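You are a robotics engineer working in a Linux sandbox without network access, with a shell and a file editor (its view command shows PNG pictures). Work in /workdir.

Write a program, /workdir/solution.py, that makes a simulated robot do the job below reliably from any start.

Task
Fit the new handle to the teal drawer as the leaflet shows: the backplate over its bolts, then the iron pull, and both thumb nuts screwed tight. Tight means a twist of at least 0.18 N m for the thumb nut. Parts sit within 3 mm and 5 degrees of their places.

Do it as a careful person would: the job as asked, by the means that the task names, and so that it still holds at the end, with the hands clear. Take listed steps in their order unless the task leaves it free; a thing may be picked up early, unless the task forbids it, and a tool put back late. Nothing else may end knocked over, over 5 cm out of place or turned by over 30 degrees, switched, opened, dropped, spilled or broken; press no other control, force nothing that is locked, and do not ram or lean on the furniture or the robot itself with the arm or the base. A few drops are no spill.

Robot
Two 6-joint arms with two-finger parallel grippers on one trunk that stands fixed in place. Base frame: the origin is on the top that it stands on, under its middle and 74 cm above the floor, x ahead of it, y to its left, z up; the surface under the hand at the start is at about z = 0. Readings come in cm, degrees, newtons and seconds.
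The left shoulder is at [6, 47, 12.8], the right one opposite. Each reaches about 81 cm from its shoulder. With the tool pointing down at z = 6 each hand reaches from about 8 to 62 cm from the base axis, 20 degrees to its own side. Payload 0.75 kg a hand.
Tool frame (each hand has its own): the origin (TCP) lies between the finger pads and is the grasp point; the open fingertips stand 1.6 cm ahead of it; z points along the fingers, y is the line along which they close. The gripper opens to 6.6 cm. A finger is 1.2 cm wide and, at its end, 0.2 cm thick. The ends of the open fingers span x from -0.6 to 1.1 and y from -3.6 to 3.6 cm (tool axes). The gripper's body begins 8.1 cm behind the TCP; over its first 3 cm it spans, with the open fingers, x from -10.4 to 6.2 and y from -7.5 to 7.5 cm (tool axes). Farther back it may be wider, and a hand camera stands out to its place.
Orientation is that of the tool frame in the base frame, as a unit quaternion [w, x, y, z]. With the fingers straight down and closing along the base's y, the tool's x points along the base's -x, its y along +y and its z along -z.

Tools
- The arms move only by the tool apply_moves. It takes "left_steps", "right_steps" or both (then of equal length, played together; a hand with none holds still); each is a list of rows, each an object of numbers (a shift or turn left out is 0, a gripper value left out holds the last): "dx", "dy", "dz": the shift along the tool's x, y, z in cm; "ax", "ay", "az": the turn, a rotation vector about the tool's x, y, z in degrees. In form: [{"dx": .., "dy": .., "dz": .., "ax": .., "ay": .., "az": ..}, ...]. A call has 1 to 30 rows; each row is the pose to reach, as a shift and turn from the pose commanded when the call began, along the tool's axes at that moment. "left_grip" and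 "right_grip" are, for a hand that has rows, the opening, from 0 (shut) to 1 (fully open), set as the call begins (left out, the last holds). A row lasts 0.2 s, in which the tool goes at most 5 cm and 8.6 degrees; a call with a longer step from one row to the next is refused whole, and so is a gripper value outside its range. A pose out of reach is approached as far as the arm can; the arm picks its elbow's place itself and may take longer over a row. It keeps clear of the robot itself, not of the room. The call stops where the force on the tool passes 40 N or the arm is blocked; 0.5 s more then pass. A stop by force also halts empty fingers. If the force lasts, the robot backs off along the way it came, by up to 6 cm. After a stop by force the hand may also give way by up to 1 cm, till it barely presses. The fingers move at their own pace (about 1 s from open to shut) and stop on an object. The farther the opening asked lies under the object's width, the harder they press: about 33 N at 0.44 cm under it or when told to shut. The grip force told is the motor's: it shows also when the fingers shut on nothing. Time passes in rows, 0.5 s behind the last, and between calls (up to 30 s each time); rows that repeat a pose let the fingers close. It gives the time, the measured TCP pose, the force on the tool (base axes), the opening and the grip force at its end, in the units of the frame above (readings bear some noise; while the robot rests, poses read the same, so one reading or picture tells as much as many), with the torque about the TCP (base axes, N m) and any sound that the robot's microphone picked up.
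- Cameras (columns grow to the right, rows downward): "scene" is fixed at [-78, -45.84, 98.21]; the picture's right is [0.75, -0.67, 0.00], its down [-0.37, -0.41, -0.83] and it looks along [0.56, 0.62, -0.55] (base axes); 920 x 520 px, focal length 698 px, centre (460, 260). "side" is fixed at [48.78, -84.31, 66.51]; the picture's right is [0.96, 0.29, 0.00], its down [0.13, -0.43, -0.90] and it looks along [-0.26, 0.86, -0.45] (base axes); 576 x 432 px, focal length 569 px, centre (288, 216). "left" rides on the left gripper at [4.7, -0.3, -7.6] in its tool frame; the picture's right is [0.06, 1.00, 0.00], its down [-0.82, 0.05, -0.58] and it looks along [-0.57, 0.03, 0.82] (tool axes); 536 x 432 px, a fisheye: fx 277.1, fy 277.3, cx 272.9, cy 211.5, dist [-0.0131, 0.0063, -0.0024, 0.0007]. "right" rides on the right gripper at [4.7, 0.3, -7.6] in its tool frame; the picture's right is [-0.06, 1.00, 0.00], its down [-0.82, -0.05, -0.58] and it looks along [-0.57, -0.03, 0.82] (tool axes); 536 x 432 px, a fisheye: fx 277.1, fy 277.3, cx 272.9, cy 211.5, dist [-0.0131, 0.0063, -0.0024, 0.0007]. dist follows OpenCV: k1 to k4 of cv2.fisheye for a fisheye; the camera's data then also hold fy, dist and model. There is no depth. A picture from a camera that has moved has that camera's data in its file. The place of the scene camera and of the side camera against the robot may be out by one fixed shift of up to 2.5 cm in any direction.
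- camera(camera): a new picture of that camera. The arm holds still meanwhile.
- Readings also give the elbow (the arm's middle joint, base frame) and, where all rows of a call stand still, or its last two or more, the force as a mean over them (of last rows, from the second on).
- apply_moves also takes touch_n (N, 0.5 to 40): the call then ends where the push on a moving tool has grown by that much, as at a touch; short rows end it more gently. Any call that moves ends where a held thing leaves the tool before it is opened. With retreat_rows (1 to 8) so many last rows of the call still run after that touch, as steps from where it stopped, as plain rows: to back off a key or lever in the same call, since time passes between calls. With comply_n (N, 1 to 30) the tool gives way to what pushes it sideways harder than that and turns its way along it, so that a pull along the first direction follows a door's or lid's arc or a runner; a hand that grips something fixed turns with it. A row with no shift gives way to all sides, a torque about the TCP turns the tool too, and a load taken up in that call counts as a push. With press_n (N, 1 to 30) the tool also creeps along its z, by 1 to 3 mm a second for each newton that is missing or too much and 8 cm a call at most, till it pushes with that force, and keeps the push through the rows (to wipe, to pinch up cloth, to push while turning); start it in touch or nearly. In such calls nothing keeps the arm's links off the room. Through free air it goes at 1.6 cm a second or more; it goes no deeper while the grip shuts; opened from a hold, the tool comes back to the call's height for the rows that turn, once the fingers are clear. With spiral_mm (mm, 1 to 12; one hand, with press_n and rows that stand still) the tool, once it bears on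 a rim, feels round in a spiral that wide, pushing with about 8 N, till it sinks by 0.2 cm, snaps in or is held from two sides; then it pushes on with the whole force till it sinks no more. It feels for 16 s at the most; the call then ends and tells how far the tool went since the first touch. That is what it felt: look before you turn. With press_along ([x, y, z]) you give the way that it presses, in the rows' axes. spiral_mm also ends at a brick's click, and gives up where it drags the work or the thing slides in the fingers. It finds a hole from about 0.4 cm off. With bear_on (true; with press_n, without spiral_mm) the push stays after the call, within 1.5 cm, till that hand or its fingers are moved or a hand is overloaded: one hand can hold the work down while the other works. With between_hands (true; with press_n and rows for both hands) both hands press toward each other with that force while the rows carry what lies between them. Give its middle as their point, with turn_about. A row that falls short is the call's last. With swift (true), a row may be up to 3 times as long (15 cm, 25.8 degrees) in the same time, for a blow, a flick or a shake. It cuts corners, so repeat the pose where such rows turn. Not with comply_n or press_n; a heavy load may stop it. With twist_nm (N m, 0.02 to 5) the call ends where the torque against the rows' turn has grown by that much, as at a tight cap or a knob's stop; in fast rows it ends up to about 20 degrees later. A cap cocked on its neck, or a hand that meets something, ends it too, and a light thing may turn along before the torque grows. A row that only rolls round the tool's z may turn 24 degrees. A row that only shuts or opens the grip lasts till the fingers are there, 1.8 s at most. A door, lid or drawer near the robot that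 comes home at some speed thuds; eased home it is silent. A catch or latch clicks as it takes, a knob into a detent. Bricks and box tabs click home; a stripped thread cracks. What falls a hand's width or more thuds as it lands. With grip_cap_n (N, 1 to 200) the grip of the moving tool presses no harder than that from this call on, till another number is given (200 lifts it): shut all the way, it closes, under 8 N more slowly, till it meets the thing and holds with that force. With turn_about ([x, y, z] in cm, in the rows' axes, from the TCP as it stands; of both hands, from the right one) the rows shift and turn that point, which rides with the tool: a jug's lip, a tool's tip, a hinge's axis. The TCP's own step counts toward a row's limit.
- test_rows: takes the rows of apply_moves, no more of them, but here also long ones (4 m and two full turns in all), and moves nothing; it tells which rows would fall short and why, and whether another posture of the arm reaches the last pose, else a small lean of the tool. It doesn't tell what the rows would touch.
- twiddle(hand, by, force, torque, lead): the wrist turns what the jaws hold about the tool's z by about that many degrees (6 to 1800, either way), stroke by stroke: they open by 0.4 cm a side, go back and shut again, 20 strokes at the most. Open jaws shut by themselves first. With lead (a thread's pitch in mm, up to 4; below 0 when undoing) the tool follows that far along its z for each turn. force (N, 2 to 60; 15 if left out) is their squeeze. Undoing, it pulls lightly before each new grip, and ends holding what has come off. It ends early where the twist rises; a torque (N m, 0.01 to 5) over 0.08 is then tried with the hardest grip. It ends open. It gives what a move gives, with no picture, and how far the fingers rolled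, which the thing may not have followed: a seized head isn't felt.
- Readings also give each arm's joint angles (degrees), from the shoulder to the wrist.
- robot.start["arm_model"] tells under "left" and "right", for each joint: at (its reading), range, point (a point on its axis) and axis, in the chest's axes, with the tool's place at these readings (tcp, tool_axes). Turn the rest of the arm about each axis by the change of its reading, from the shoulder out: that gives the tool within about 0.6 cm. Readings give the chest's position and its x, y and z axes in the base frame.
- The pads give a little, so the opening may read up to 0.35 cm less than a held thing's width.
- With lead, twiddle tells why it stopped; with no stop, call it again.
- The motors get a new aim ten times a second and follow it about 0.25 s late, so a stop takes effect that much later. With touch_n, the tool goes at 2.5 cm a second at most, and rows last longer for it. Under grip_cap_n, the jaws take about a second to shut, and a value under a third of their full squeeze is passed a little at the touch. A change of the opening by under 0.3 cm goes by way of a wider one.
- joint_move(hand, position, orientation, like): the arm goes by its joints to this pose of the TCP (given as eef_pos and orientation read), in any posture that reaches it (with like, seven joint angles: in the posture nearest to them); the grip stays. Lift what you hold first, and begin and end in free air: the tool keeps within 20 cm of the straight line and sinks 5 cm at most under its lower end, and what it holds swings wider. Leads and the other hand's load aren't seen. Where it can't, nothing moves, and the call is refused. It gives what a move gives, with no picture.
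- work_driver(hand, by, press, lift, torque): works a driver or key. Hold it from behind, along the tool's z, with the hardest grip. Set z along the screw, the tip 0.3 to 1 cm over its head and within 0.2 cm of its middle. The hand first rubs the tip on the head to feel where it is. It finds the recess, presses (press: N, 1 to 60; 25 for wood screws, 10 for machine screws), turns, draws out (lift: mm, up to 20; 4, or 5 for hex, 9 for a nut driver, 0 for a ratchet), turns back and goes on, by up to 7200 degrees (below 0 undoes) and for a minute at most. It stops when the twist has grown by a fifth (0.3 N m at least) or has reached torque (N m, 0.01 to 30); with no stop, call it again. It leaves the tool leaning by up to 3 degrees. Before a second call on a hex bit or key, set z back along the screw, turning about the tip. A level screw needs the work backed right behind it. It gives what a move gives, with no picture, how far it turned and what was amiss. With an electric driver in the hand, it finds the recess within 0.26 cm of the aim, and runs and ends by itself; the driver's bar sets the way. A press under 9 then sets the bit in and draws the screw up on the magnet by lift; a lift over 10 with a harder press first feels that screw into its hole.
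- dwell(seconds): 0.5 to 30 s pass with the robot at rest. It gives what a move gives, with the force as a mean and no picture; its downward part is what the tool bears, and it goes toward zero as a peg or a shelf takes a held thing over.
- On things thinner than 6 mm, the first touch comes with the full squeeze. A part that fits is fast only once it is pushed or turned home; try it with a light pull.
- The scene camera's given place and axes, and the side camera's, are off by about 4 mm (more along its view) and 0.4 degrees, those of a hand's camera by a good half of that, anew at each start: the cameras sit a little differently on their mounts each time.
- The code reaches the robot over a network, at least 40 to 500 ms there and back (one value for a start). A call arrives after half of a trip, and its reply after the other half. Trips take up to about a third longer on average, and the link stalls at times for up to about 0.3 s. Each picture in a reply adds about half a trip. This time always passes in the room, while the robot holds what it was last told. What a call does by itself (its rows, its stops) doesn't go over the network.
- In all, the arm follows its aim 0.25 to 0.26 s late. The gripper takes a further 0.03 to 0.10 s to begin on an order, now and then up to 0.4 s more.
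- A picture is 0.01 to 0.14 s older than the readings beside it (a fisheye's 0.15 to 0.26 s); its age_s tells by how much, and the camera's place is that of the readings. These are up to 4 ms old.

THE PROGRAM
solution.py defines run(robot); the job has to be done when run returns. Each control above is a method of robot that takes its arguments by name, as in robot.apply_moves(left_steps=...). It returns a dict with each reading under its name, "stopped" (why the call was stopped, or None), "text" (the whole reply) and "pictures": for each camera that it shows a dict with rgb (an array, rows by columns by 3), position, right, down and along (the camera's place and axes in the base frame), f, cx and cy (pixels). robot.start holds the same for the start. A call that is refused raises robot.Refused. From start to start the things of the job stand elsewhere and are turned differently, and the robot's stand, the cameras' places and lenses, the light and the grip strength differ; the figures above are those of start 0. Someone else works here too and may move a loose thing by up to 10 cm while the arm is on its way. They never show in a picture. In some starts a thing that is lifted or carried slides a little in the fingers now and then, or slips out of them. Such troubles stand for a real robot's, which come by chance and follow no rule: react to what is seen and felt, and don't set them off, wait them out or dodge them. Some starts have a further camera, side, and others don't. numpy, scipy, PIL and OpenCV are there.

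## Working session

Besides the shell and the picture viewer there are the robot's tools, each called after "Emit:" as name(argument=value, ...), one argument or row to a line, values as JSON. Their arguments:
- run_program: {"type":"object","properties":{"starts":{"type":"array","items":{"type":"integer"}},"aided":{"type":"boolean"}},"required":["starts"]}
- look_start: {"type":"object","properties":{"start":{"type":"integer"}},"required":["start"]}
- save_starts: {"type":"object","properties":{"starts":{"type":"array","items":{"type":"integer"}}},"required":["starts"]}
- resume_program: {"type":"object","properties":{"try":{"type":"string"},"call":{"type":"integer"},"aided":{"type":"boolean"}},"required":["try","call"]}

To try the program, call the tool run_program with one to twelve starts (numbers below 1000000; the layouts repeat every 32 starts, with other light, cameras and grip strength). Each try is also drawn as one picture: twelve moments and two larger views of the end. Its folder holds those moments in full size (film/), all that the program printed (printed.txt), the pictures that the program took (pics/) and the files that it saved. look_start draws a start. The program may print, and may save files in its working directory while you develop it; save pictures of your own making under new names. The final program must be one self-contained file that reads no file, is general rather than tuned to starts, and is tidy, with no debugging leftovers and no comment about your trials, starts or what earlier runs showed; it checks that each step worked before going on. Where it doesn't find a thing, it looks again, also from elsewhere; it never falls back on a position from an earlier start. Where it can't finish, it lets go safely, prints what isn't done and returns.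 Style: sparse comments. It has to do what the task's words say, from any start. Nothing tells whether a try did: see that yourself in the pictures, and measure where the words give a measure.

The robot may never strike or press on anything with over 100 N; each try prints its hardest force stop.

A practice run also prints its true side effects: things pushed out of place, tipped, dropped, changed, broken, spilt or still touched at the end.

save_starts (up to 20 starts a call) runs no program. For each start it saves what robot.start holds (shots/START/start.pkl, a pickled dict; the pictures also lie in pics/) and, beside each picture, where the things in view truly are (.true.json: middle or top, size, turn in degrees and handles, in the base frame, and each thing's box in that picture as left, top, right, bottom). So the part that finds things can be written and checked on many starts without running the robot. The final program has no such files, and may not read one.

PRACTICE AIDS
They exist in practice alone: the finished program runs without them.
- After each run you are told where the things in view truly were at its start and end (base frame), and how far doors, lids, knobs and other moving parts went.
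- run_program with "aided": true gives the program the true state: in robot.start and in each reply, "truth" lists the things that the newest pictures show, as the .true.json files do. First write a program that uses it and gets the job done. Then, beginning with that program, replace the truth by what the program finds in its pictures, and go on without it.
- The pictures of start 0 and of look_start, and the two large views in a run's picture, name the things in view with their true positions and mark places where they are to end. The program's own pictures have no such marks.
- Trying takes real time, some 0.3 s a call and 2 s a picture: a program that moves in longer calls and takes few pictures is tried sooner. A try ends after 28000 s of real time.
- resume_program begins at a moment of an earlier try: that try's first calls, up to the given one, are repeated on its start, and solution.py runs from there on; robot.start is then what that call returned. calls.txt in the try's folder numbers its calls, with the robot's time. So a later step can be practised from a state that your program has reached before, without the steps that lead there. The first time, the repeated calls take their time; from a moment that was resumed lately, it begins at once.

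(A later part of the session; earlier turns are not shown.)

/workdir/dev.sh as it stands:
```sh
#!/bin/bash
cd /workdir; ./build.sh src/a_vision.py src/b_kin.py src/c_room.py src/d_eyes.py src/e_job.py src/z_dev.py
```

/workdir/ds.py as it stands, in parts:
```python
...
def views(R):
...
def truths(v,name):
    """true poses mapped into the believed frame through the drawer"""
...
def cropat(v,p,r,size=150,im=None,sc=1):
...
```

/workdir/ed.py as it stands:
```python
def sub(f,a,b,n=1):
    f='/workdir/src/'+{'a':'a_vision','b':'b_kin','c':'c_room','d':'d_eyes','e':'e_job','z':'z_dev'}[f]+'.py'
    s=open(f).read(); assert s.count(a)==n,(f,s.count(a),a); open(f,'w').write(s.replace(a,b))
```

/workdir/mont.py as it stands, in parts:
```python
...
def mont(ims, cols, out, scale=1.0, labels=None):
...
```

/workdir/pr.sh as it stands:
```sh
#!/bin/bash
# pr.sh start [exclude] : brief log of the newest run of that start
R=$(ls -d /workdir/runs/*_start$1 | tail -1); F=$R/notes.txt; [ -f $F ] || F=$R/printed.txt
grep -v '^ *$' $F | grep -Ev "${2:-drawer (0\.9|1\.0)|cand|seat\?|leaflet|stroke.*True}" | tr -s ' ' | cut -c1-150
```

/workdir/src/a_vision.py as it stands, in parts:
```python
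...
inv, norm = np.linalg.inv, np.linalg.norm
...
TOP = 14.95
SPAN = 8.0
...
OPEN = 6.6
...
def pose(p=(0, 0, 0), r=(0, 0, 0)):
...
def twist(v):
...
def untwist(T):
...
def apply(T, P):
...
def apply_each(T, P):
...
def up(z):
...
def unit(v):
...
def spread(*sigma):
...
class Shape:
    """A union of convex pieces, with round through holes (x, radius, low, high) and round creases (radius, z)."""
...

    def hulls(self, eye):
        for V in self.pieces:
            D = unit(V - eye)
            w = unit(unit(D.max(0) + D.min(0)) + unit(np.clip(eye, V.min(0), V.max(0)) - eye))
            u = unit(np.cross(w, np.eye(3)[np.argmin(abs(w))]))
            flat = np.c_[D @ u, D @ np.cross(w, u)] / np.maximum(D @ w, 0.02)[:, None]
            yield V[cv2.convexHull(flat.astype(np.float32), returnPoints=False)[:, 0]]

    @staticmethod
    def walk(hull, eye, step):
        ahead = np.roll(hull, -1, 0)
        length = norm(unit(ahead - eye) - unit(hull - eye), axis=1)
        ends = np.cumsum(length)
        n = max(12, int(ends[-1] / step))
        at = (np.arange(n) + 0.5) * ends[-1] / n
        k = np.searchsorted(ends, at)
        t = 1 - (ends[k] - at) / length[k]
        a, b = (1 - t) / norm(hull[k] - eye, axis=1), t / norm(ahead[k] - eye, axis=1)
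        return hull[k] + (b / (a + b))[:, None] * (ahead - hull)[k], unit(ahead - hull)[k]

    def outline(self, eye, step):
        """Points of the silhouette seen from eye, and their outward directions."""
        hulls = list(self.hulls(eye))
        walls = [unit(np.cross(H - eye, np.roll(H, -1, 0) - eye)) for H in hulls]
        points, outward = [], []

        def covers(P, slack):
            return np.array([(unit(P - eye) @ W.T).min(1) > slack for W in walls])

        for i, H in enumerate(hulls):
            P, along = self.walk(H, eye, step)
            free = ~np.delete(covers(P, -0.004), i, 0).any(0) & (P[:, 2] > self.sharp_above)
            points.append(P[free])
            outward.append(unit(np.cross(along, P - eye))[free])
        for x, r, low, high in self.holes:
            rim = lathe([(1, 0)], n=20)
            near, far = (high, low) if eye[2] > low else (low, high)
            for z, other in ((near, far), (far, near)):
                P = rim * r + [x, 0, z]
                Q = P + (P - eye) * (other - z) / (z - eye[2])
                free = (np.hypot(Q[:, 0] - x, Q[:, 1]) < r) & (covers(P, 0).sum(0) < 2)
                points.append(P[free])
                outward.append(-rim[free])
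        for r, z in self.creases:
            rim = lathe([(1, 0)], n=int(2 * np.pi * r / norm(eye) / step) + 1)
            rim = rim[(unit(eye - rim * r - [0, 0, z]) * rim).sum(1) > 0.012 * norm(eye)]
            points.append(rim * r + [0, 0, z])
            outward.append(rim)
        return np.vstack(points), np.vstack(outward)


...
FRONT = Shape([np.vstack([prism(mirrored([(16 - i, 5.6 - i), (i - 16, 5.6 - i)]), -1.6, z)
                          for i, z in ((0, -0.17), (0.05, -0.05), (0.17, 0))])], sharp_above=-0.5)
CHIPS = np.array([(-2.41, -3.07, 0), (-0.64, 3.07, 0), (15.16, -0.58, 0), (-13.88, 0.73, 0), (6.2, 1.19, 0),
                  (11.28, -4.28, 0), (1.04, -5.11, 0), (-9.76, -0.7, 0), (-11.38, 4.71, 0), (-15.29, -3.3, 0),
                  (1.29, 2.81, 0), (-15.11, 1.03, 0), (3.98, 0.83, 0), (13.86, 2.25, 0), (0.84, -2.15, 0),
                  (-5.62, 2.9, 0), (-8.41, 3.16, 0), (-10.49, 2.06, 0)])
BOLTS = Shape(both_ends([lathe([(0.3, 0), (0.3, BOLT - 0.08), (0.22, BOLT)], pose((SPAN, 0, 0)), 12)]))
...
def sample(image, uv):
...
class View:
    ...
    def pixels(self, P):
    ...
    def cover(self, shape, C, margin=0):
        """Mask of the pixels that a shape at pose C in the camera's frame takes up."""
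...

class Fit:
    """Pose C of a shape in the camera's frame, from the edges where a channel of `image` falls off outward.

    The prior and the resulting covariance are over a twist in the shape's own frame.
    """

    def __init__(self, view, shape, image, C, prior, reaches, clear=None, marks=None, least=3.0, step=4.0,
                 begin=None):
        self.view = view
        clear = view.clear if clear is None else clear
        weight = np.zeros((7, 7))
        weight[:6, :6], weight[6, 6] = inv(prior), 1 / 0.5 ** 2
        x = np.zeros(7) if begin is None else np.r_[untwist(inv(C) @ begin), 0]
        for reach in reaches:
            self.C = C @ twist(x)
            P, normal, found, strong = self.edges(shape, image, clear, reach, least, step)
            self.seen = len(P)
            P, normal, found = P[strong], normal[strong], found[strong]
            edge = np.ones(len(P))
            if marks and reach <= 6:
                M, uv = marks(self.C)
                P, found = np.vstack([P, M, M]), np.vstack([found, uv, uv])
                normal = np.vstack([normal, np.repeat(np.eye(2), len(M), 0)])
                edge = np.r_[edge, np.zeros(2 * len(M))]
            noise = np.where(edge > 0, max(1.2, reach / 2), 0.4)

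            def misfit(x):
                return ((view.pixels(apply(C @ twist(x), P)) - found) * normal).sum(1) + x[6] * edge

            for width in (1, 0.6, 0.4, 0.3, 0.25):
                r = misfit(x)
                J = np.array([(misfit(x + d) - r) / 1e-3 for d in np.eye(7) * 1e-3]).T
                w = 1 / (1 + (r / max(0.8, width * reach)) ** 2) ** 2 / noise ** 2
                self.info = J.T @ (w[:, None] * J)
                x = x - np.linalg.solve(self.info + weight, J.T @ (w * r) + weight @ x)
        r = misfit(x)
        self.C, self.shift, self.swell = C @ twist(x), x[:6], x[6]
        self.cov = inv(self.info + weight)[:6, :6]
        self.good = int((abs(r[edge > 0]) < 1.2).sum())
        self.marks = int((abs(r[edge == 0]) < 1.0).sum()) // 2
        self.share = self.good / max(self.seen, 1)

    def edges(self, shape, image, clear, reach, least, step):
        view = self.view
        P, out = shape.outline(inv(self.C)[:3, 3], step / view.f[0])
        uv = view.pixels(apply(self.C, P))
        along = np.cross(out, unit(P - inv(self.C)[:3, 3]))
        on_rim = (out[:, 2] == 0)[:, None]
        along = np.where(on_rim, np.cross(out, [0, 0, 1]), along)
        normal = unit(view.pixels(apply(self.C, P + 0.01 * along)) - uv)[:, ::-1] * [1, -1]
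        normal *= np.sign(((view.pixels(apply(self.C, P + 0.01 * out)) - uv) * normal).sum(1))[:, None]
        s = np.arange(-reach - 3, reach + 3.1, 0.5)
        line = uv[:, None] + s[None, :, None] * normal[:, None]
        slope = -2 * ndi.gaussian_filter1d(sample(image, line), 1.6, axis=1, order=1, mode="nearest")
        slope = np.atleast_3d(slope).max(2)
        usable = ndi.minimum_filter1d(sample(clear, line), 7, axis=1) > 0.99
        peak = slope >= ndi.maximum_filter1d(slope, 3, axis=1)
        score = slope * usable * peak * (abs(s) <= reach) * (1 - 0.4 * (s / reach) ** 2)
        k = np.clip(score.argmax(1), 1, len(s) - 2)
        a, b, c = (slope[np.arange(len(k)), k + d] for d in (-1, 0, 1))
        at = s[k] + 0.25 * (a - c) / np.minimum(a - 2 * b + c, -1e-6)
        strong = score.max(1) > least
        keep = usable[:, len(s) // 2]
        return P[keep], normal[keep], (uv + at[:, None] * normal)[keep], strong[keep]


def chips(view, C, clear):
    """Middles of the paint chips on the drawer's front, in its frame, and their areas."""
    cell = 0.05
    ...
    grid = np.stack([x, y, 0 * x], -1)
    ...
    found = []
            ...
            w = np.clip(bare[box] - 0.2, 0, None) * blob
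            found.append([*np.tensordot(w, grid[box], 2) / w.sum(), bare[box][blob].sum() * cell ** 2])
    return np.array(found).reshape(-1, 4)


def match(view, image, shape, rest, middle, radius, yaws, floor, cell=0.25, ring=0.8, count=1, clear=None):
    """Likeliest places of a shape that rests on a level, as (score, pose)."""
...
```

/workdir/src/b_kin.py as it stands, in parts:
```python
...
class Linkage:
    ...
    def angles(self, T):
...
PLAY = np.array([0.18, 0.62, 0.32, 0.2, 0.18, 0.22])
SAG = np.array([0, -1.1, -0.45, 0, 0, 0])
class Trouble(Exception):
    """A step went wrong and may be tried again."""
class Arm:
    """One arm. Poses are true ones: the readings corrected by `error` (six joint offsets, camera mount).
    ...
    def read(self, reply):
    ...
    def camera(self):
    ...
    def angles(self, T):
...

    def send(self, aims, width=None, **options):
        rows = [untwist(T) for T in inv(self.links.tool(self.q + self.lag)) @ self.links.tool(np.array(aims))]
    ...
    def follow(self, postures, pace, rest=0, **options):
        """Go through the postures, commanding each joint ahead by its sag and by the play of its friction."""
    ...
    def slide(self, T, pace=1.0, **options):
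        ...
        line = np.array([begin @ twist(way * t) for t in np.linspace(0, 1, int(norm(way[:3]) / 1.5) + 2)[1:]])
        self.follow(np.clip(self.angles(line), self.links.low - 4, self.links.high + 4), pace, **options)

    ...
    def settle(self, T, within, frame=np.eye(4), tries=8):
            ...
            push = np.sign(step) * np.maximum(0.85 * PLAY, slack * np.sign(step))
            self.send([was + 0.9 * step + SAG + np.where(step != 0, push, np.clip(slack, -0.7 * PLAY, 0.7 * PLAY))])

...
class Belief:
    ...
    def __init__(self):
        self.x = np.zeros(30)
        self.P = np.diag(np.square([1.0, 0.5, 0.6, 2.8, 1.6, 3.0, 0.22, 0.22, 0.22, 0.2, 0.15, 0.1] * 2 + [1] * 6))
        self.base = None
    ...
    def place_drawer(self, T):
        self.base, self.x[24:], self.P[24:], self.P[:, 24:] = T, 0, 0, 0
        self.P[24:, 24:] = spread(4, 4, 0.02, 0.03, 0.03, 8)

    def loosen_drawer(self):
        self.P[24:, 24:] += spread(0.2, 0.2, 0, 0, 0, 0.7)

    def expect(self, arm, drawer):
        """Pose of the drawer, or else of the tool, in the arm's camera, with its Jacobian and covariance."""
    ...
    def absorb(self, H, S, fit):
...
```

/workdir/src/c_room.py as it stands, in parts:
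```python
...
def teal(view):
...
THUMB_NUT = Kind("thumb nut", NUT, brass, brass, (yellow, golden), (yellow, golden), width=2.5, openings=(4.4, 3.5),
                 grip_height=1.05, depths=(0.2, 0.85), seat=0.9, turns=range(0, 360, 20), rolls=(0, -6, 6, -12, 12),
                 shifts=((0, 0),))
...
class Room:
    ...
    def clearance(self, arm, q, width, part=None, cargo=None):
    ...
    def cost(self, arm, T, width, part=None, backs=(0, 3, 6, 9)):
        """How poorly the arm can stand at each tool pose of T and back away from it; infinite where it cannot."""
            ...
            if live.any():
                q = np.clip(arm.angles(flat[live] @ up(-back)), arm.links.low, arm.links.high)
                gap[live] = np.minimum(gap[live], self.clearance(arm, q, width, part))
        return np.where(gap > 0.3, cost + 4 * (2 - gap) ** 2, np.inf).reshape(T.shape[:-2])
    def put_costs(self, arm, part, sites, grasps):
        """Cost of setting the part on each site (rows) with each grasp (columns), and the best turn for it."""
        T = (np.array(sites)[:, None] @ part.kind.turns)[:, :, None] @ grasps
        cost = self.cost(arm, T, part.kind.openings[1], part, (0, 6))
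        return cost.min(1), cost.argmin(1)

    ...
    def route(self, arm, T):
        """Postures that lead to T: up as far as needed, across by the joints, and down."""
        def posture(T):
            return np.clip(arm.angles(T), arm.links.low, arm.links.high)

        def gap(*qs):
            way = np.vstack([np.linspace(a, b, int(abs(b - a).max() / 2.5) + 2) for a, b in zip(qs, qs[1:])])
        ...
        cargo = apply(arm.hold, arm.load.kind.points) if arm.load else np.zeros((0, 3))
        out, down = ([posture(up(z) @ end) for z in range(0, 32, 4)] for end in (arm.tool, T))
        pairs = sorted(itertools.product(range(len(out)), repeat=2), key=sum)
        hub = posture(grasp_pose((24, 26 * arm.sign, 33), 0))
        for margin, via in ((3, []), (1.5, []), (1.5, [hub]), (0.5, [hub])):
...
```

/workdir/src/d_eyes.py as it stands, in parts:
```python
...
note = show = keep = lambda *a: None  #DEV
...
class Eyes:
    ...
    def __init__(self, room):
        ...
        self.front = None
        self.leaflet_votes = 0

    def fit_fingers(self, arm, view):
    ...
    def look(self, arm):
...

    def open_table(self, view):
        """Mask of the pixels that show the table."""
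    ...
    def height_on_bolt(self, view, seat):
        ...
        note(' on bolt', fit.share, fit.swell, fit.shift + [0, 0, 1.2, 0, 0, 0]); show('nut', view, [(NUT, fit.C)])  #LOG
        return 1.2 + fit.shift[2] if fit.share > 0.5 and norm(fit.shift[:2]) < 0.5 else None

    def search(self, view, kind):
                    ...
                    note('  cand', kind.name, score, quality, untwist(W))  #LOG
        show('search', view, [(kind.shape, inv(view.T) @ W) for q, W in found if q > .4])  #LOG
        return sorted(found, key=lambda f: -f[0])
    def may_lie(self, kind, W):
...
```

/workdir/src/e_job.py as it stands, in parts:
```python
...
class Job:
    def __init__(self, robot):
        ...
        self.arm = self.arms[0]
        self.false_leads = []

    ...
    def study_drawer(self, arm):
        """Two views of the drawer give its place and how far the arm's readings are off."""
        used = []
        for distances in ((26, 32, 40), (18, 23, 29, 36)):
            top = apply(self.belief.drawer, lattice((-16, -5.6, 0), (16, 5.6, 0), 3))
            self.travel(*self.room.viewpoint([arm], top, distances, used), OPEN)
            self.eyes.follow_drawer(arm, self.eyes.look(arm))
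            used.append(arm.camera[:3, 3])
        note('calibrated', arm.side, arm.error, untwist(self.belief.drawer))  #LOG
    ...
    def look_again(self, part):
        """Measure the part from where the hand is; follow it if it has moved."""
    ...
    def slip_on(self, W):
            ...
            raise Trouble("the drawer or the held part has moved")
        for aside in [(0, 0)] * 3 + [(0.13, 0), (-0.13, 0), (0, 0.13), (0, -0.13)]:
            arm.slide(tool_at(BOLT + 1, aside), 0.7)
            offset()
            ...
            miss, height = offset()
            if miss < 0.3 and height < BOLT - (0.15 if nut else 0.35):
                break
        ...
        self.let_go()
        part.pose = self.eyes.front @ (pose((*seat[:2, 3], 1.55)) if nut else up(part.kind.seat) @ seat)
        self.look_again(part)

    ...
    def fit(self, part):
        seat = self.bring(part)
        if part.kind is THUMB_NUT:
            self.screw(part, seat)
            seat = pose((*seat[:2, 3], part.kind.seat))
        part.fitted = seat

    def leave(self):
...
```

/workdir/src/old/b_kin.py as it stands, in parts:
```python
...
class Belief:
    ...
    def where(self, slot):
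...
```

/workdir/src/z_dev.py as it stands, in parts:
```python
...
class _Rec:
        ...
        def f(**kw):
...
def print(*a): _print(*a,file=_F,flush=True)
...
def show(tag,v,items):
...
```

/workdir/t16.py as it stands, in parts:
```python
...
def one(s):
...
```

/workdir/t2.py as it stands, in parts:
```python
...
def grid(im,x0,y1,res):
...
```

View /workdir/v/a.png

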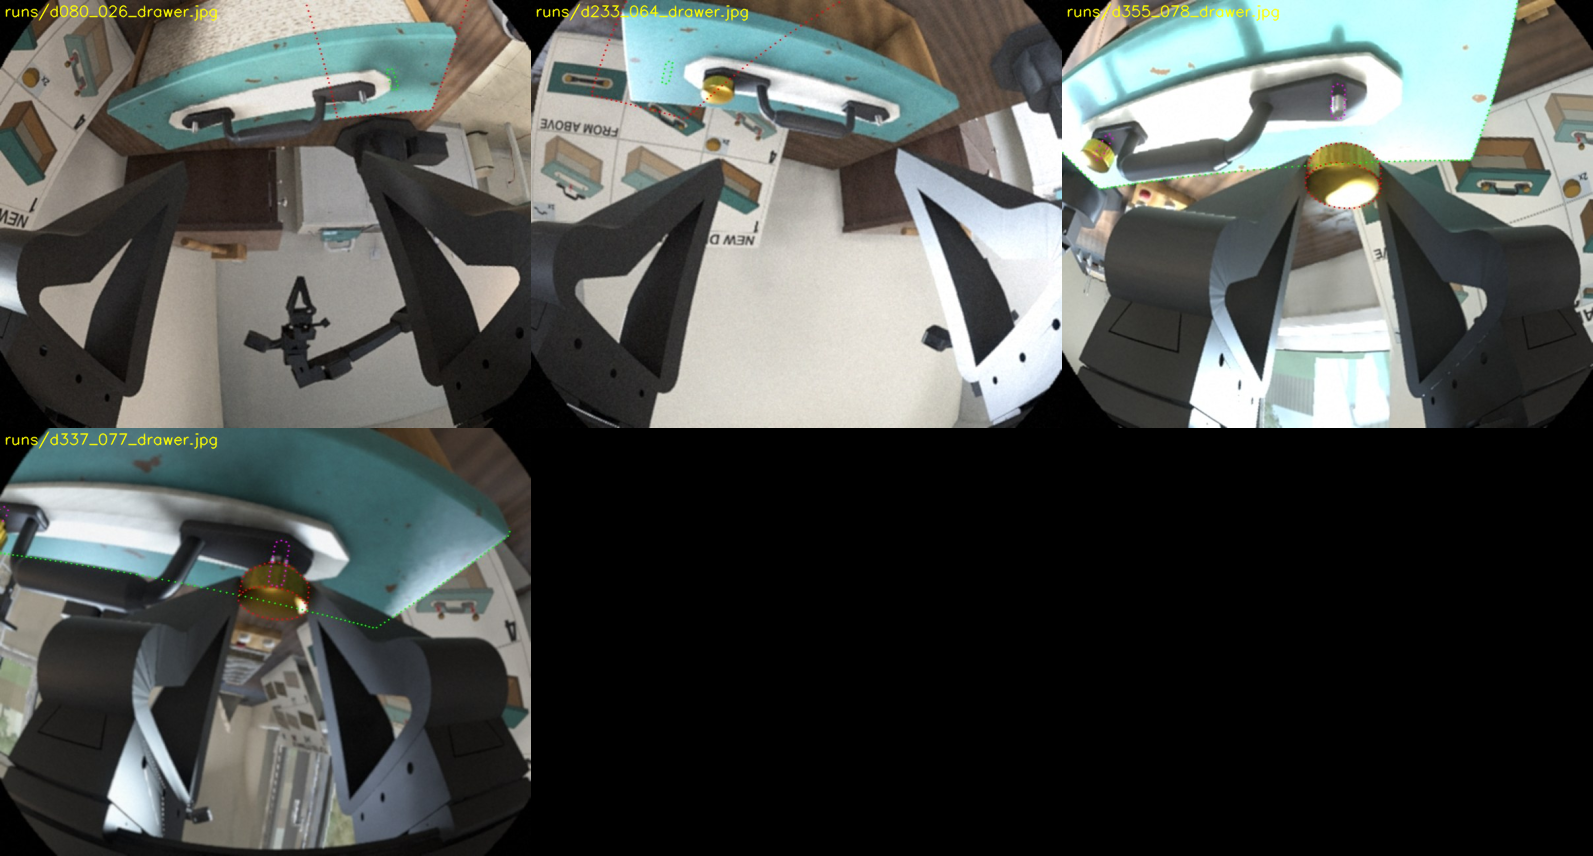

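```bash
cd /workdir && ./pr.sh 1 'cand|seat|\^\^|Try|drawer' | sed -n '/plan thumb/,$p' | head -22 | cut -c1-110; ./pr.sh 6 'seat|\^\^|Try|stroke|wrench' | awk '$1>=205 && $1<=257' | cut -c1-130 | head -32; python3 - <<'E'
from ds import *
ims=[];lab=[]
for R,a,b in (('runs/022_start1',95,185),('runs/022_start6',215,300),('runs/022_start2',350,470),('runs/022_start4',95,130)):
    for v in views(R):
        if a<=v.kept['n']<=b:
          for p,yaw,tilt in truths(v,'thumb'):
            c=apply(inv(v.T),p)
            if norm(c)<16 and sample(v.lens_clear,v.pixels(c[None]))[0]: ims.append(cropat(v,p,2.8)); lab.append(f'{R[-1]}:{v.kept["n"]} t{tilt}')
print(len(ims)); mont(ims[:40],10,'v/a.png',1,lab)
E
```

```text
71 plan thumb nut 2.56 right [ -0.04 -0.07 1.84 12.56 -21.75 59.09] 4.4
79 calibrated right [ 0.16 0.12 0.11 -2.05 -0.12 0.47 -0.27 -0.09 -0.53 -0. -0.03 0.01] [ 28.41 9.96 14.95 -0.
82 part thumb nut 0.9 [ 0.09 0.02 -0. 0.01 -0.01 0. ]
85 part thumb nut 0.88 [-0.03 -0.06 0.01 0.04 -0.11 0. ]
88 part thumb nut 0.92 [-0.04 -0.04 0.03 0.21 -0.08 0. ]
90 grasped 2.51 [ -0.61 -0.01 -1.7 -12.83 21.62 -58.79]
91 site 0 [20.08 8.59 16.5 -0. -0. 10.61]
94 held 0.85 -0.01 [ -0.7 -0.01 -1.56 -13.91 21.88 -58.83]
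97 held 0.87 0.04 [ -0.74 -0.02 -1.51 -13.57 22.2 -58.78]
97 holes [0.02 0.03 2.59] -2.02 [([20.3, 8.8, 18.3], 70.0, 1)]
104 held 0.86 0.04 [ -0.74 -0.02 -1.5 -13.74 22.48 -58.74]
104 holes [-0.03 -0.06 2.04] 0.38 [([20.3, 8.9, 17.7], 70.0, 1)]
108 held 0.86 0.0 [ -0.74 -0.02 -1.5 -14.06 22.4 -58.8 ]
108 holes [-0.07 0.06 2.9 ] -0.62 [([20.4, 8.8, 18.6], 69.0, 1)]
119 held 0.89 0.03 [ -0.76 -0.01 -1.48 -13.83 22.96 -58.7 ]
119 holes [-0.01 -0.14 2.05] 0.37 [([20.3, 9.0, 17.7], 70.0, 1)]
123 held 0.92 0.01 [ -0.73 -0.02 -1.53 -14.55 22.26 -58.85]
123 holes [-0.01 -0.04 2.79] -1.2 [([20.3, 8.8, 18.5], 70.0, 1)]
130 held 0.86 0.01 [ -0.75 -0.01 -1.5 -14.09 23.32 -58.65]
130 holes [-0.03 -0.03 2.01] 0.56 [([20.3, 8.8, 17.7], 71.0, 2)]
134 held 0.86 0.01 [ -0.74 -0.02 -1.52 -14.01 23.25 -58.65]
134 holes [0.12 0.07 2.71] -1.87 [([20.2, 8.7, 18.4], 69.0, 2)]
207 part thumb nut 0.87 [-0.09 0.12 -0.05 -0.02 -0.04 -0. ]
210 part thumb nut 0.76 [ 0.02 -0.09 -0.06 -0.15 0.01 -0. ]
211 grasped 2.48 [-0.88 0. -1.58 24.18 28.89 76.85]
212 site 0 [38.96 6.65 16.5 0.01 0.01 -7.38]
216 held 0.77 0.24 [-0.99 0.01 -1.21 23.33 26.56 77.33]
216 drawer 0.91 62 6 1 [-0.04 -0.01 0.04 0.08 0.16 0.27]
219 held 0.8 0.09 [-0.93 -0.01 -1.42 23.2 28. 76.99]
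219 drawer 0.88 49 4 1 [-0.01 0.02 0.03 0.08 0.14 0.06]
219 holes [0.07 0.11 2.78] -0.37 [([23.0, 3.0, 16.7], -61.0, 0), ([38.7, 5.8, 18.4], 6.0, 3)]
228 held 0.67 0.06 [-1.4 -0.04 -0.09 26.45 31.18 76.54]
228 drawer 0.79 42 3 1 [0.01 0. 0.03 0.03 0.11 0.02]
228 holes [-0.22 -0.82 2.71] 0.41 [([23.0, 3.0, 16.7], -61.0, 0), ([38.8, 5.7, 17.6], 10.0, 12)]
232 held 0.72 -0.56 [-1.22 -0.01 -0.87 32.88 39.77 74.43]
232 drawer 0.84 53 3 1 [-0.03 -0.04 0.04 -0.03 0.03 -0.2 ]
232 holes [0.03 0.56 2.42] -0.53 [([23.0, 3.0, 16.7], -61.0, 0), ([38.8, 4.9, 17.9], 10.0, 11)]
241 held 0.7 -0.08 [-1.25 0.04 -0.58 37.85 50.55 71.01]
241 drawer 0.93 83 3 0 [-0.05 -0.04 0.04 0.03 -0.08 0.08]
241 holes [-0.07 0.1 1.97] 0.6 [([23.0, 3.0, 16.7], -61.0, 0), ([38.8, 5.3, 17.5], 12.0, 16)]
245 held 0.88 -0.33 [-1.05 0.04 -0.9 42.05 52.99 70.51]
245 drawer 0.97 101 3 0 [ 0. -0.01 -0. -0.12 0.06 -0.03]
245 holes [-0.06 0.35 2.82] -1.84 [([23.0, 3.0, 16.7], -61.0, 0), ([38.8, 5.5, 18.5], 14.0, 8)]
253 held 0.76 -0.19 [-1.06 0.03 -0.8 39.36 51.65 70.77]
253 drawer 1.0 48 1 1 [-0.11 0.03 0.02 -0.05 0. -0.09]
253 holes [-0.04 -0.16 1.53] 0.33 [([23.0, 3.0, 16.7], -61.0, 0), ([38.7, 6.0, 17.3], 13.0, 0)]
257 drawer 0.93 54 3 0 [ 0.06 0.03 0.03 -0. 0.03 0.03]
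257 part thumb nut 0.52 [ 0.05 0.36 -0.12 0. -0.01 -0. ]
54
```

View /workdir/v/a.png

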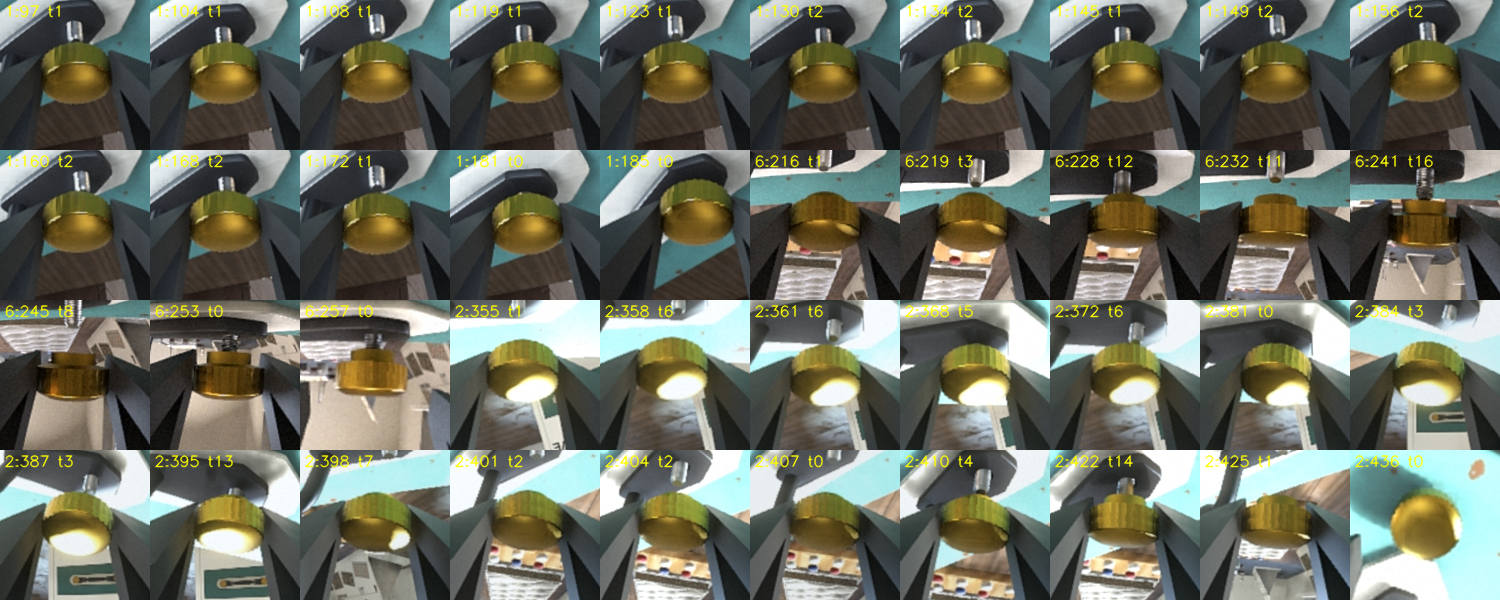

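```bash
cd /workdir
python3 - <<'E'
from ed import sub
s=open('src/a_vision.py').read()
a=s.index('class Fit:'); b=s.index('    def edges(self, shape')
s=s[:a]+'''class Fit:
    """Pose C of a shape in the camera's frame, from the edges where a channel of `image` falls off outward.

    The prior and the resulting covariance are over a twist in the shape's own frame. `riders` are further
    (shape, image, clear) that move with it; `swell` is how many pixels its outline shows inside the true one.
    """

    def __init__(self, view, shape, image, C, prior, reaches, clear=None, marks=None, least=3.0, step=4.0,
                 begin=None, riders=()):
        self.view = view
        layers = [(shape, image, view.clear if clear is None else clear), *riders]
        size = 6 + len(layers)
        weight, x = np.eye(size) / 0.5 ** 2, np.zeros(size)
        weight[:6, :6] = inv(prior)
        if begin is not None:
            x[:6] = untwist(inv(C) @ begin)
        for reach in reaches:
            self.C = C @ twist(x)
            edges = [self.edges(*layer, reach, least, step) for layer in layers]
            P, normal, found, strong = map(np.concatenate, zip(*edges))
            owner = np.repeat(np.eye(len(layers)), [len(e[0]) for e in edges], 0)
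            self.seen = len(P)
            P, normal, found, owner = P[strong], normal[strong], found[strong], owner[strong]
            if marks and reach <= 6:
                M, uv = marks(self.C)
                P, found = np.vstack([P, M, M]), np.vstack([found, uv, uv])
                normal = np.vstack([normal, np.repeat(np.eye(2), len(M), 0)])
                owner = np.vstack([owner, np.zeros((2 * len(M), len(layers)))])
            edge = owner.any(1)
            noise = np.where(edge, max(1.2, reach / 2) * (2 - owner[:, 0]), 0.4)

            def misfit(x):
                return ((view.pixels(apply(C @ twist(x), P)) - found) * normal).sum(1) + owner @ x[6:]

            for width in (1, 0.6, 0.4, 0.3, 0.25):
                r = misfit(x)
                J = np.array([(misfit(x + d) - r) / 1e-3 for d in np.eye(size) * 1e-3]).T
                w = 1 / (1 + (r / max(0.8, width * reach)) ** 2) ** 2 / noise ** 2
                info = J.T @ (w[:, None] * J) + weight
                x = x - np.linalg.solve(info, J.T @ (w * r) + weight @ x)
        r = misfit(x)
        self.C, self.shift, self.swell, self.cov = C @ twist(x), x[:6], x[6], inv(info)[:6, :6]
        self.good = int((abs(r[edge]) < 1.2).sum())
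        self.marks = int((abs(r[~edge]) < 1.0).sum()) // 2
        self.share = self.good / max(self.seen, 1)

'''+s[b:]
s=s.replace('''def chips(view, C, clear):''','''def likeliest(view, shape, image, C, prior, clear, depth):
    """Of poses drawn from the prior, the one with the highest values just inside its outline and the lowest outside."""
    P, out = shape.outline(inv(C)[:3, 3], 7 / view.f[0])
    draws = np.random.default_rng(0).standard_normal((1200, 6)) @ np.linalg.cholesky(prior).T
    best = np.zeros((1, 6))
    for scale in (1.4, 0.6, 0.3, 0.15):
        x = best[np.arange(len(draws)) % len(best)] + scale * draws
        T = C @ np.array([twist(v) for v in x])
        inner, outer = (view.pixels(apply_each(T, P + s * depth * max(scale, 0.3) * out)) for s in (-1, 1))
        score = ((sample(image, inner) - sample(image, outer)) * sample(clear, inner) * sample(clear, outer)).sum(1)
        best = x[np.argsort(-score)[:10]]
    return C @ twist(best[0])


def chips(view, C, clear):''')
s=s.replace('''in its frame, and their areas."""''','''in its frame."""''')
s=s.replace('''found.append([*np.tensordot(w, grid[box], 2) / w.sum(), bare[box][blob].sum() * cell ** 2])
    return np.array(found).reshape(-1, 4)''','''found.append(np.tensordot(w, grid[box], 2) / w.sum())
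    return np.array(found).reshape(-1, 3)''')
s=s.replace('''    def hulls(self, eye):''','''    def moved(self, T):
        return Shape([apply(T, V) for V in self.pieces])

    def hulls(self, eye):''')
open('src/a_vision.py','w').write(s)

s=open('src/d_eyes.py').read()
a=s.index('    @staticmethod\n    def spot_drawer'); b=s.index('    def open_table')
s=s[:a]+'''    @staticmethod
    def spot_drawer(view):
        return match(view, teal(view), FRONT, up(TOP), (28, 5), 30, range(0, 180, 4), 0.02, 0.6, 1.5)[0]

    def fit_drawer(self, arm, view, clear, search):
        C, H, S = self.belief.expect(arm, drawer=True)
        near = likeliest(view, FRONT, cv2.GaussianBlur(teal(view), (0, 0), 2), C, S, clear, 1.3) if search else C
        riders, strays = [], []
        for part in self.room.parts[::-1]:
            if part.fitted is not None:
                if part.kind is not THUMB_NUT:
                    riders.append((part.kind.shape.moved(part.fitted), part.kind.on_drawer(view), clear))
                clear = clear * (1 - view.cover(part.kind.shape, near @ part.fitted, 3))
            elif part.pose is not None and part is not arm.load and part.pose[2, 3] > TOP - 2:
                clear = clear * (1 - view.cover(part.kind.shape, near @ inv(self.belief.drawer) @ part.pose, 4))

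        def marks(C):
            found = chips(view, C, clear * (1 - view.cover(BOLTS, C, 3)))
            both_ways = np.array([CHIPS, -CHIPS])
            apart = norm(found[None, :, None] - both_ways[:, None], axis=3)
            self.chip_votes += (apart.min(2) < 0.25).sum(1)
            way = self.chip_votes.argmax()
            known = apart[way].min(1) < 0.5
            strays.append((~known).sum())
            return both_ways[way, apart[way].argmin(1)[known]], view.pixels(apply(C, found[known]))

        fit = Fit(view, FRONT, view.g - view.r, C, S, (14, 8, 5, 3, 2), clear, marks, 2, begin=near, riders=riders)
        note(' drawer', fit.share, fit.good, fit.marks, strays[-1], search, fit.shift)  #LOG
        show('drawer', view, getattr(view, 'items', []) + [(FRONT, fit.C), (BOLTS, fit.C)] + [(r[0], fit.C) for r in riders])  #LOG
        return H, S, fit, fit.share > 0.7 and fit.good > 40 and strays[-1] <= 1 + fit.marks

    def follow_drawer(self, arm, view, clear=None):
        """Update the drawer's pose and the arm's errors from a picture; search for the drawer if it has moved."""
        belief, clear = self.belief, view.clear if clear is None else clear
        H, S, fit, sound = self.fit_drawer(arm, view, clear, not arm.calibrated)
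        if not sound:
            kept = belief.P.copy()
            belief.loosen_drawer(8)
            wide = self.fit_drawer(arm, view, clear, True)
            if wide[2].share > 0.6 and wide[2].good + 5 * wide[2].marks > 1.1 * fit.good + 5 * fit.marks:
                H, S, fit, _ = wide
            else:
                belief.P = kept
        if fit.share < 0.5 or fit.good < 30:
            raise Trouble("the drawer is not where it was")
        belief.absorb(H, S, fit)
        view.T, arm.calibrated = arm.camera, True
        self.front = view.T @ fit.C

'''+s[b:]
s=s.replace("        self.leaflet_votes = 0\n","        self.leaflet_votes, self.chip_votes = 0, np.zeros(2)\n")
s=s.replace('''        show('search', view''','''        if not long:
            for seat in (pose((x, 0, 1.55)) for x in (SPAN, -SPAN)):
                if self.may_lie(kind, D @ seat) and self.height_on_bolt(view, seat) is not None:
                    found.append((1.0, D @ seat))
        show('search', view''')
s=s.replace("if fit.share > 0.5 and norm(fit.shift[:2]) < 0.5 else None","if fit.share > 0.5 and fit.good > 20 and norm(fit.shift[:2]) < 0.5 else None")
open('src/d_eyes.py','w').write(s)

sub('b','''    def loosen_drawer(self):
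        self.P[24:, 24:] += spread(0.2, 0.2, 0, 0, 0, 0.7)''','''    def loosen_drawer(self, by=1):
        self.P[24:, 24:] += by ** 2 * spread(0.2, 0.2, 0, 0, 0, 0.7)''')
sub('b','0.22, 0.22, 0.22, 0.2, 0.15, 0.1]','0.25, 0.22, 0.4, 0.2, 0.15, 0.1]')
sub('b','spread(4, 4, 0.02, 0.03, 0.03, 8)','spread(2.5, 2.5, 0.02, 0.03, 0.03, 5)')
sub('b','''    def send(self, aims''','''    def posture(self, T, slack=0):
        """Joint angles that come nearest to T."""
        links = self.links
        low, high = links.low - slack, links.high + slack
        far, near = abs(links.upper + links.fore * np.exp(1j * np.radians([low[2], high[2]] + self.error[2])))
        wrist = T[..., :3, 3] - links.hand * T[..., :3, 2] - links.shoulder
        T = T.copy()
        T[..., :3, 3] += unit(wrist) * np.clip(norm(wrist, axis=-1, keepdims=True), near, far) - wrist
        return np.clip(self.angles(T), low, high)

    def send(self, aims''')
sub('b','self.follow(np.clip(self.angles(line), self.links.low - 4, self.links.high + 4), pace','self.follow(self.posture(line, 4), pace')
sub('b','''            self.send([was + 0.9 * step + SAG + np.where(step != 0, push, np.clip(slack, -0.7 * PLAY, 0.7 * PLAY))])''','''            aim = was + 0.9 * step + SAG + np.where(step != 0, push, np.clip(slack, -0.7 * PLAY, 0.7 * PLAY))
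            self.send(np.linspace(was + self.lag, aim, int(abs(aim - was - self.lag).sum() / 7) + 2)[1:])''')
sub('c','''                q = np.clip(arm.angles(flat[live] @ up(-back)), arm.links.low, arm.links.high)
''','''                q = arm.posture(flat[live] @ up(-back))
''')
sub('c','''        def posture(T):
            return np.clip(arm.angles(T), arm.links.low, arm.links.high)

''','''        def rise(T):
            way = arm.posture(np.array([up(z) @ T for z in range(0, 36, 4)]))
            gaps = self.clearance(arm, way, arm.width, arm.load, cargo)
            return list(way[np.cumprod(gaps >= min(gaps[0] - 0.2, 0.8)) > 0])

''')
sub('c','''        out, down = ([posture(up(z) @ end) for z in range(0, 32, 4)] for end in (arm.tool, T))
        pairs = sorted(itertools.product(range(len(out)), repeat=2), key=sum)
        hub = posture(''','''        out, down = rise(arm.tool), rise(T)
        pairs = sorted(itertools.product(range(len(out)), range(len(down))), key=sum)
        hub = arm.posture(''')
sub('c','''        return cost.min(1), cost.argmin(1)''','''        if part.kind is THUMB_NUT:
            pitch = np.degrees(np.arcsin(np.clip(-T[..., 2, 0], 0, 1)))
            on_bolt = np.array(sites)[:, 2, 3, None, None] > TOP + 1
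            cost += np.where(on_bolt, np.where(pitch < 19, (pitch / 5) ** 2, np.inf), 0)
        return cost.min(1), cost.argmin(1)''')
sub('c','''"""Cost of setting the part on each site (rows) with each grasp (columns), and the best turn for it."""''','''"""Cost of setting the part on each site (rows) with each grasp (columns), and the best turn for it.

        A nut is judged against its bolt well only from steeply above.
        """''')
sub('e','''        part.pose = self.eyes.front @ (pose((*seat[:2, 3], 1.55)) if nut else up(part.kind.seat) @ seat)
        self.look_again(part)''','''        part.pose = self.eyes.front @ up(1.55 if nut else part.kind.seat) @ seat
        if not nut:
            self.look_again(part)''')
sub('e','''        for aside in [(0, 0)] * 3 + [(0.13, 0), (-0.13, 0), (0, 0.13), (0, -0.13)]:
''','''        for ahead, across in ((0, 0), (0, 0), (0.14, 0), (-0.14, 0), (0, 0.14), (0, -0.14), (0.28, 0), (-0.28, 0)):
            aside = (inv(self.eyes.front) @ arm.tool)[:2, :2] @ (ahead, across)
            if self.room.put_costs(arm, part, [W], inv(arm.hold)[None])[0].min() == np.inf:
                raise Trouble(f"the {part.kind.name} has turned in the fingers")
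''')
sub('e','if miss < 0.3 and height','if miss < 0.6 and height')
sub('e','''        used = []
        for distances in ((26, 32, 40), (18, 23, 29, 36)):''','''        for distances in ((26, 32, 40), (18, 23, 29, 36)):''')
sub('e','''top, distances, used), OPEN)
            self.eyes.follow_drawer(arm, self.eyes.look(arm))
            used.append(arm.camera[:3, 3])''','''top, distances, self.viewed_from), OPEN)
            self.viewed_from.append(arm.camera[:3, 3])
            self.eyes.follow_drawer(arm, self.eyes.look(arm))''')
sub('e','self.false_leads = []','self.false_leads, self.viewed_from = [], []')
E
./dev.sh && python3 t16.py | cut -c1-170
```

```text
 0 | plate L0 p0 r0 | pull L1 p0 r0 g1.7 | b nut R1 p-12 r0 | b nut L1 p-12 r0 2s
 1 | plate L1 p0 r0 | pull L0 p0 r0 | b nut R3 p-24 r0 | b nut R10 p0 r0 >[26 -6  0] L0 p0 r0 4s
 2 | plate L5 p-24 r-6 g1.7 | pull L0 p0 r0 | b nut R0 p0 r0 | b nut R10 p0 r0 >[14 -3 15] L0 p0 r0 4s
 3 | plate L1 p0 r0 g1.6 | pull L0 p0 r0 | b nut R4 p-24 r0 | b nut L7 p-24 r6 2s
 4 | plate L0 p0 r0 | pull L3 p0 r24 | b nut R4 p-24 r0 g1.6 | b nut L0 p0 r0 2s
 5 | plate L0 p0 r0 g1.8 | pull L0 p0 r0 | b nut R6 p-24 r0 g1.2 | b nut R15 p-35 r0 g1.0 2s
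 6 | plate L0 p0 r0 | pull L0 p0 r0 | b nut R1 p-12 r0 | b nut R7 p-35 r0 g2.0 2s
 7 | plate L1 p12 r0 | pull L2 p12 r12 | b nut R3 p-24 r0 g1.9 | b nut R5 p-12 r-6 4s
 8 | plate L0 p0 r0 | pull L0 p0 r0 | b nut R2 p-12 r0 | b nut L0 p0 r0 2s
 9 | plate L1 p0 r0 | pull L1 p0 r-12 g1.8 | b nut R0 p0 r0 | b nut R7 p-24 r0 2s
10 | plate L6 p12 r0 g1.5 | pull L0 p0 r0 | b nut L3 p-12 r0 | b nut R3 p-24 r0 2s
11 | plate L1 p0 r0 g2.0 | pull L1 p12 r0 | b nut R0 p0 r0 | b nut R2 p-12 r0 2s
12 | plate L3 p0 r-6 g1.8 | pull L3 p0 r24 | b nut R1 p-12 r0 | b nut R10 p0 r0 g1.9 >[14 -2  0] L0 p0 r0 5s
13 | plate L5 p-12 r6 | pull L2 p-12 r12 | b nut R0 p0 r0 g1.9 | b nut R2 p-12 r0 2s
14 | plate L2 p-12 r0 g1.6 | pull L0 p0 r0 | b nut R3 p-24 r0 g1.8 | b nut R10 p0 r0 g2.0 >[14 -2  0] L0 p0 r0 4s
15 | plate L0 p0 r0 | pull L0 p0 r0 | b nut R2 p-12 r0 g1.7 | b nut L0 p0 r0 3s
16 | plate L0 p0 r0 | pull L0 p0 r0 | b nut R0 p0 r0 | b nut R6 p-12 r6 g1.4 2s
17 | plate L3 p24 r0 | pull L7 p-35 r12 | b nut L0 p0 r0 | b nut R1 p-12 r0 3s
18 | plate L0 p0 r0 | pull L0 p0 r0 | b nut R0 p0 r0 | b nut R2 p-12 r0 2s
19 | plate L2 p12 r0 g1.9 | pull L0 p0 r0 | b nut R4 p-24 r0 | b nut L8 p-35 r6 g1.8 2s
20 | plate L0 p0 r0 | pull L1 p12 r-12 | b nut R6 p-24 r0 g1.2 | b nut R11 p-24 r6 g1.5 2s
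21 | plate L0 p0 r0 g1.9 | pull L0 p0 r0 | b nut R1 p-12 r0 | b nut R10 p0 r0 >[17  1 15] L0 p0 r0 3s
22 | plate L0 p0 r0 | pull L1 p12 r0 g1.8 | b nut L0 p0 r0 | b nut L0 p0 r0 3s
23 | plate L3 p0 r-6 g1.9 | pull L0 p0 r0 | b nut FAIL | b nut L4 p-24 r0 g1.5 3s
24 | plate L3 p12 r0 g1.8 | pull L1 p12 r12 | b nut R4 p-12 r6 g1.5 | b nut L3 p-12 r-6 2s
25 | plate L0 p0 r0 | pull L0 p0 r0 | b nut R0 p0 r0 | b nut L3 p-24 r0 2s
26 | plate L3 p-12 r0 g1.7 | pull L0 p0 r0 | b nut L1 p-12 r0 | b nut R4 p-24 r0 3s
27 | plate L0 p0 r0 | pull L3 p0 r-24 g1.9 | b nut L0 p0 r0 | b nut L3 p-24 r0 2s
28 | plate L0 p0 r0 | pull L0 p0 r0 | b nut R1 p-12 r0 | b nut R10 p0 r0 >[17  1 15] L0 p0 r0 4s
29 | plate L0 p0 r0 | pull L0 p0 r0 | b nut L0 p0 r0 | b nut L0 p0 r0 2s
30 | plate L0 p0 r0 | pull L0 p0 r0 | b nut L3 p-24 r0 | b nut L0 p0 r0 3s
31 | plate L3 p24 r0 | pull L4 p24 r12 | b nut R0 p0 r0 g1.9 | b nut R3 p-12 r0 g1.6 3s
```

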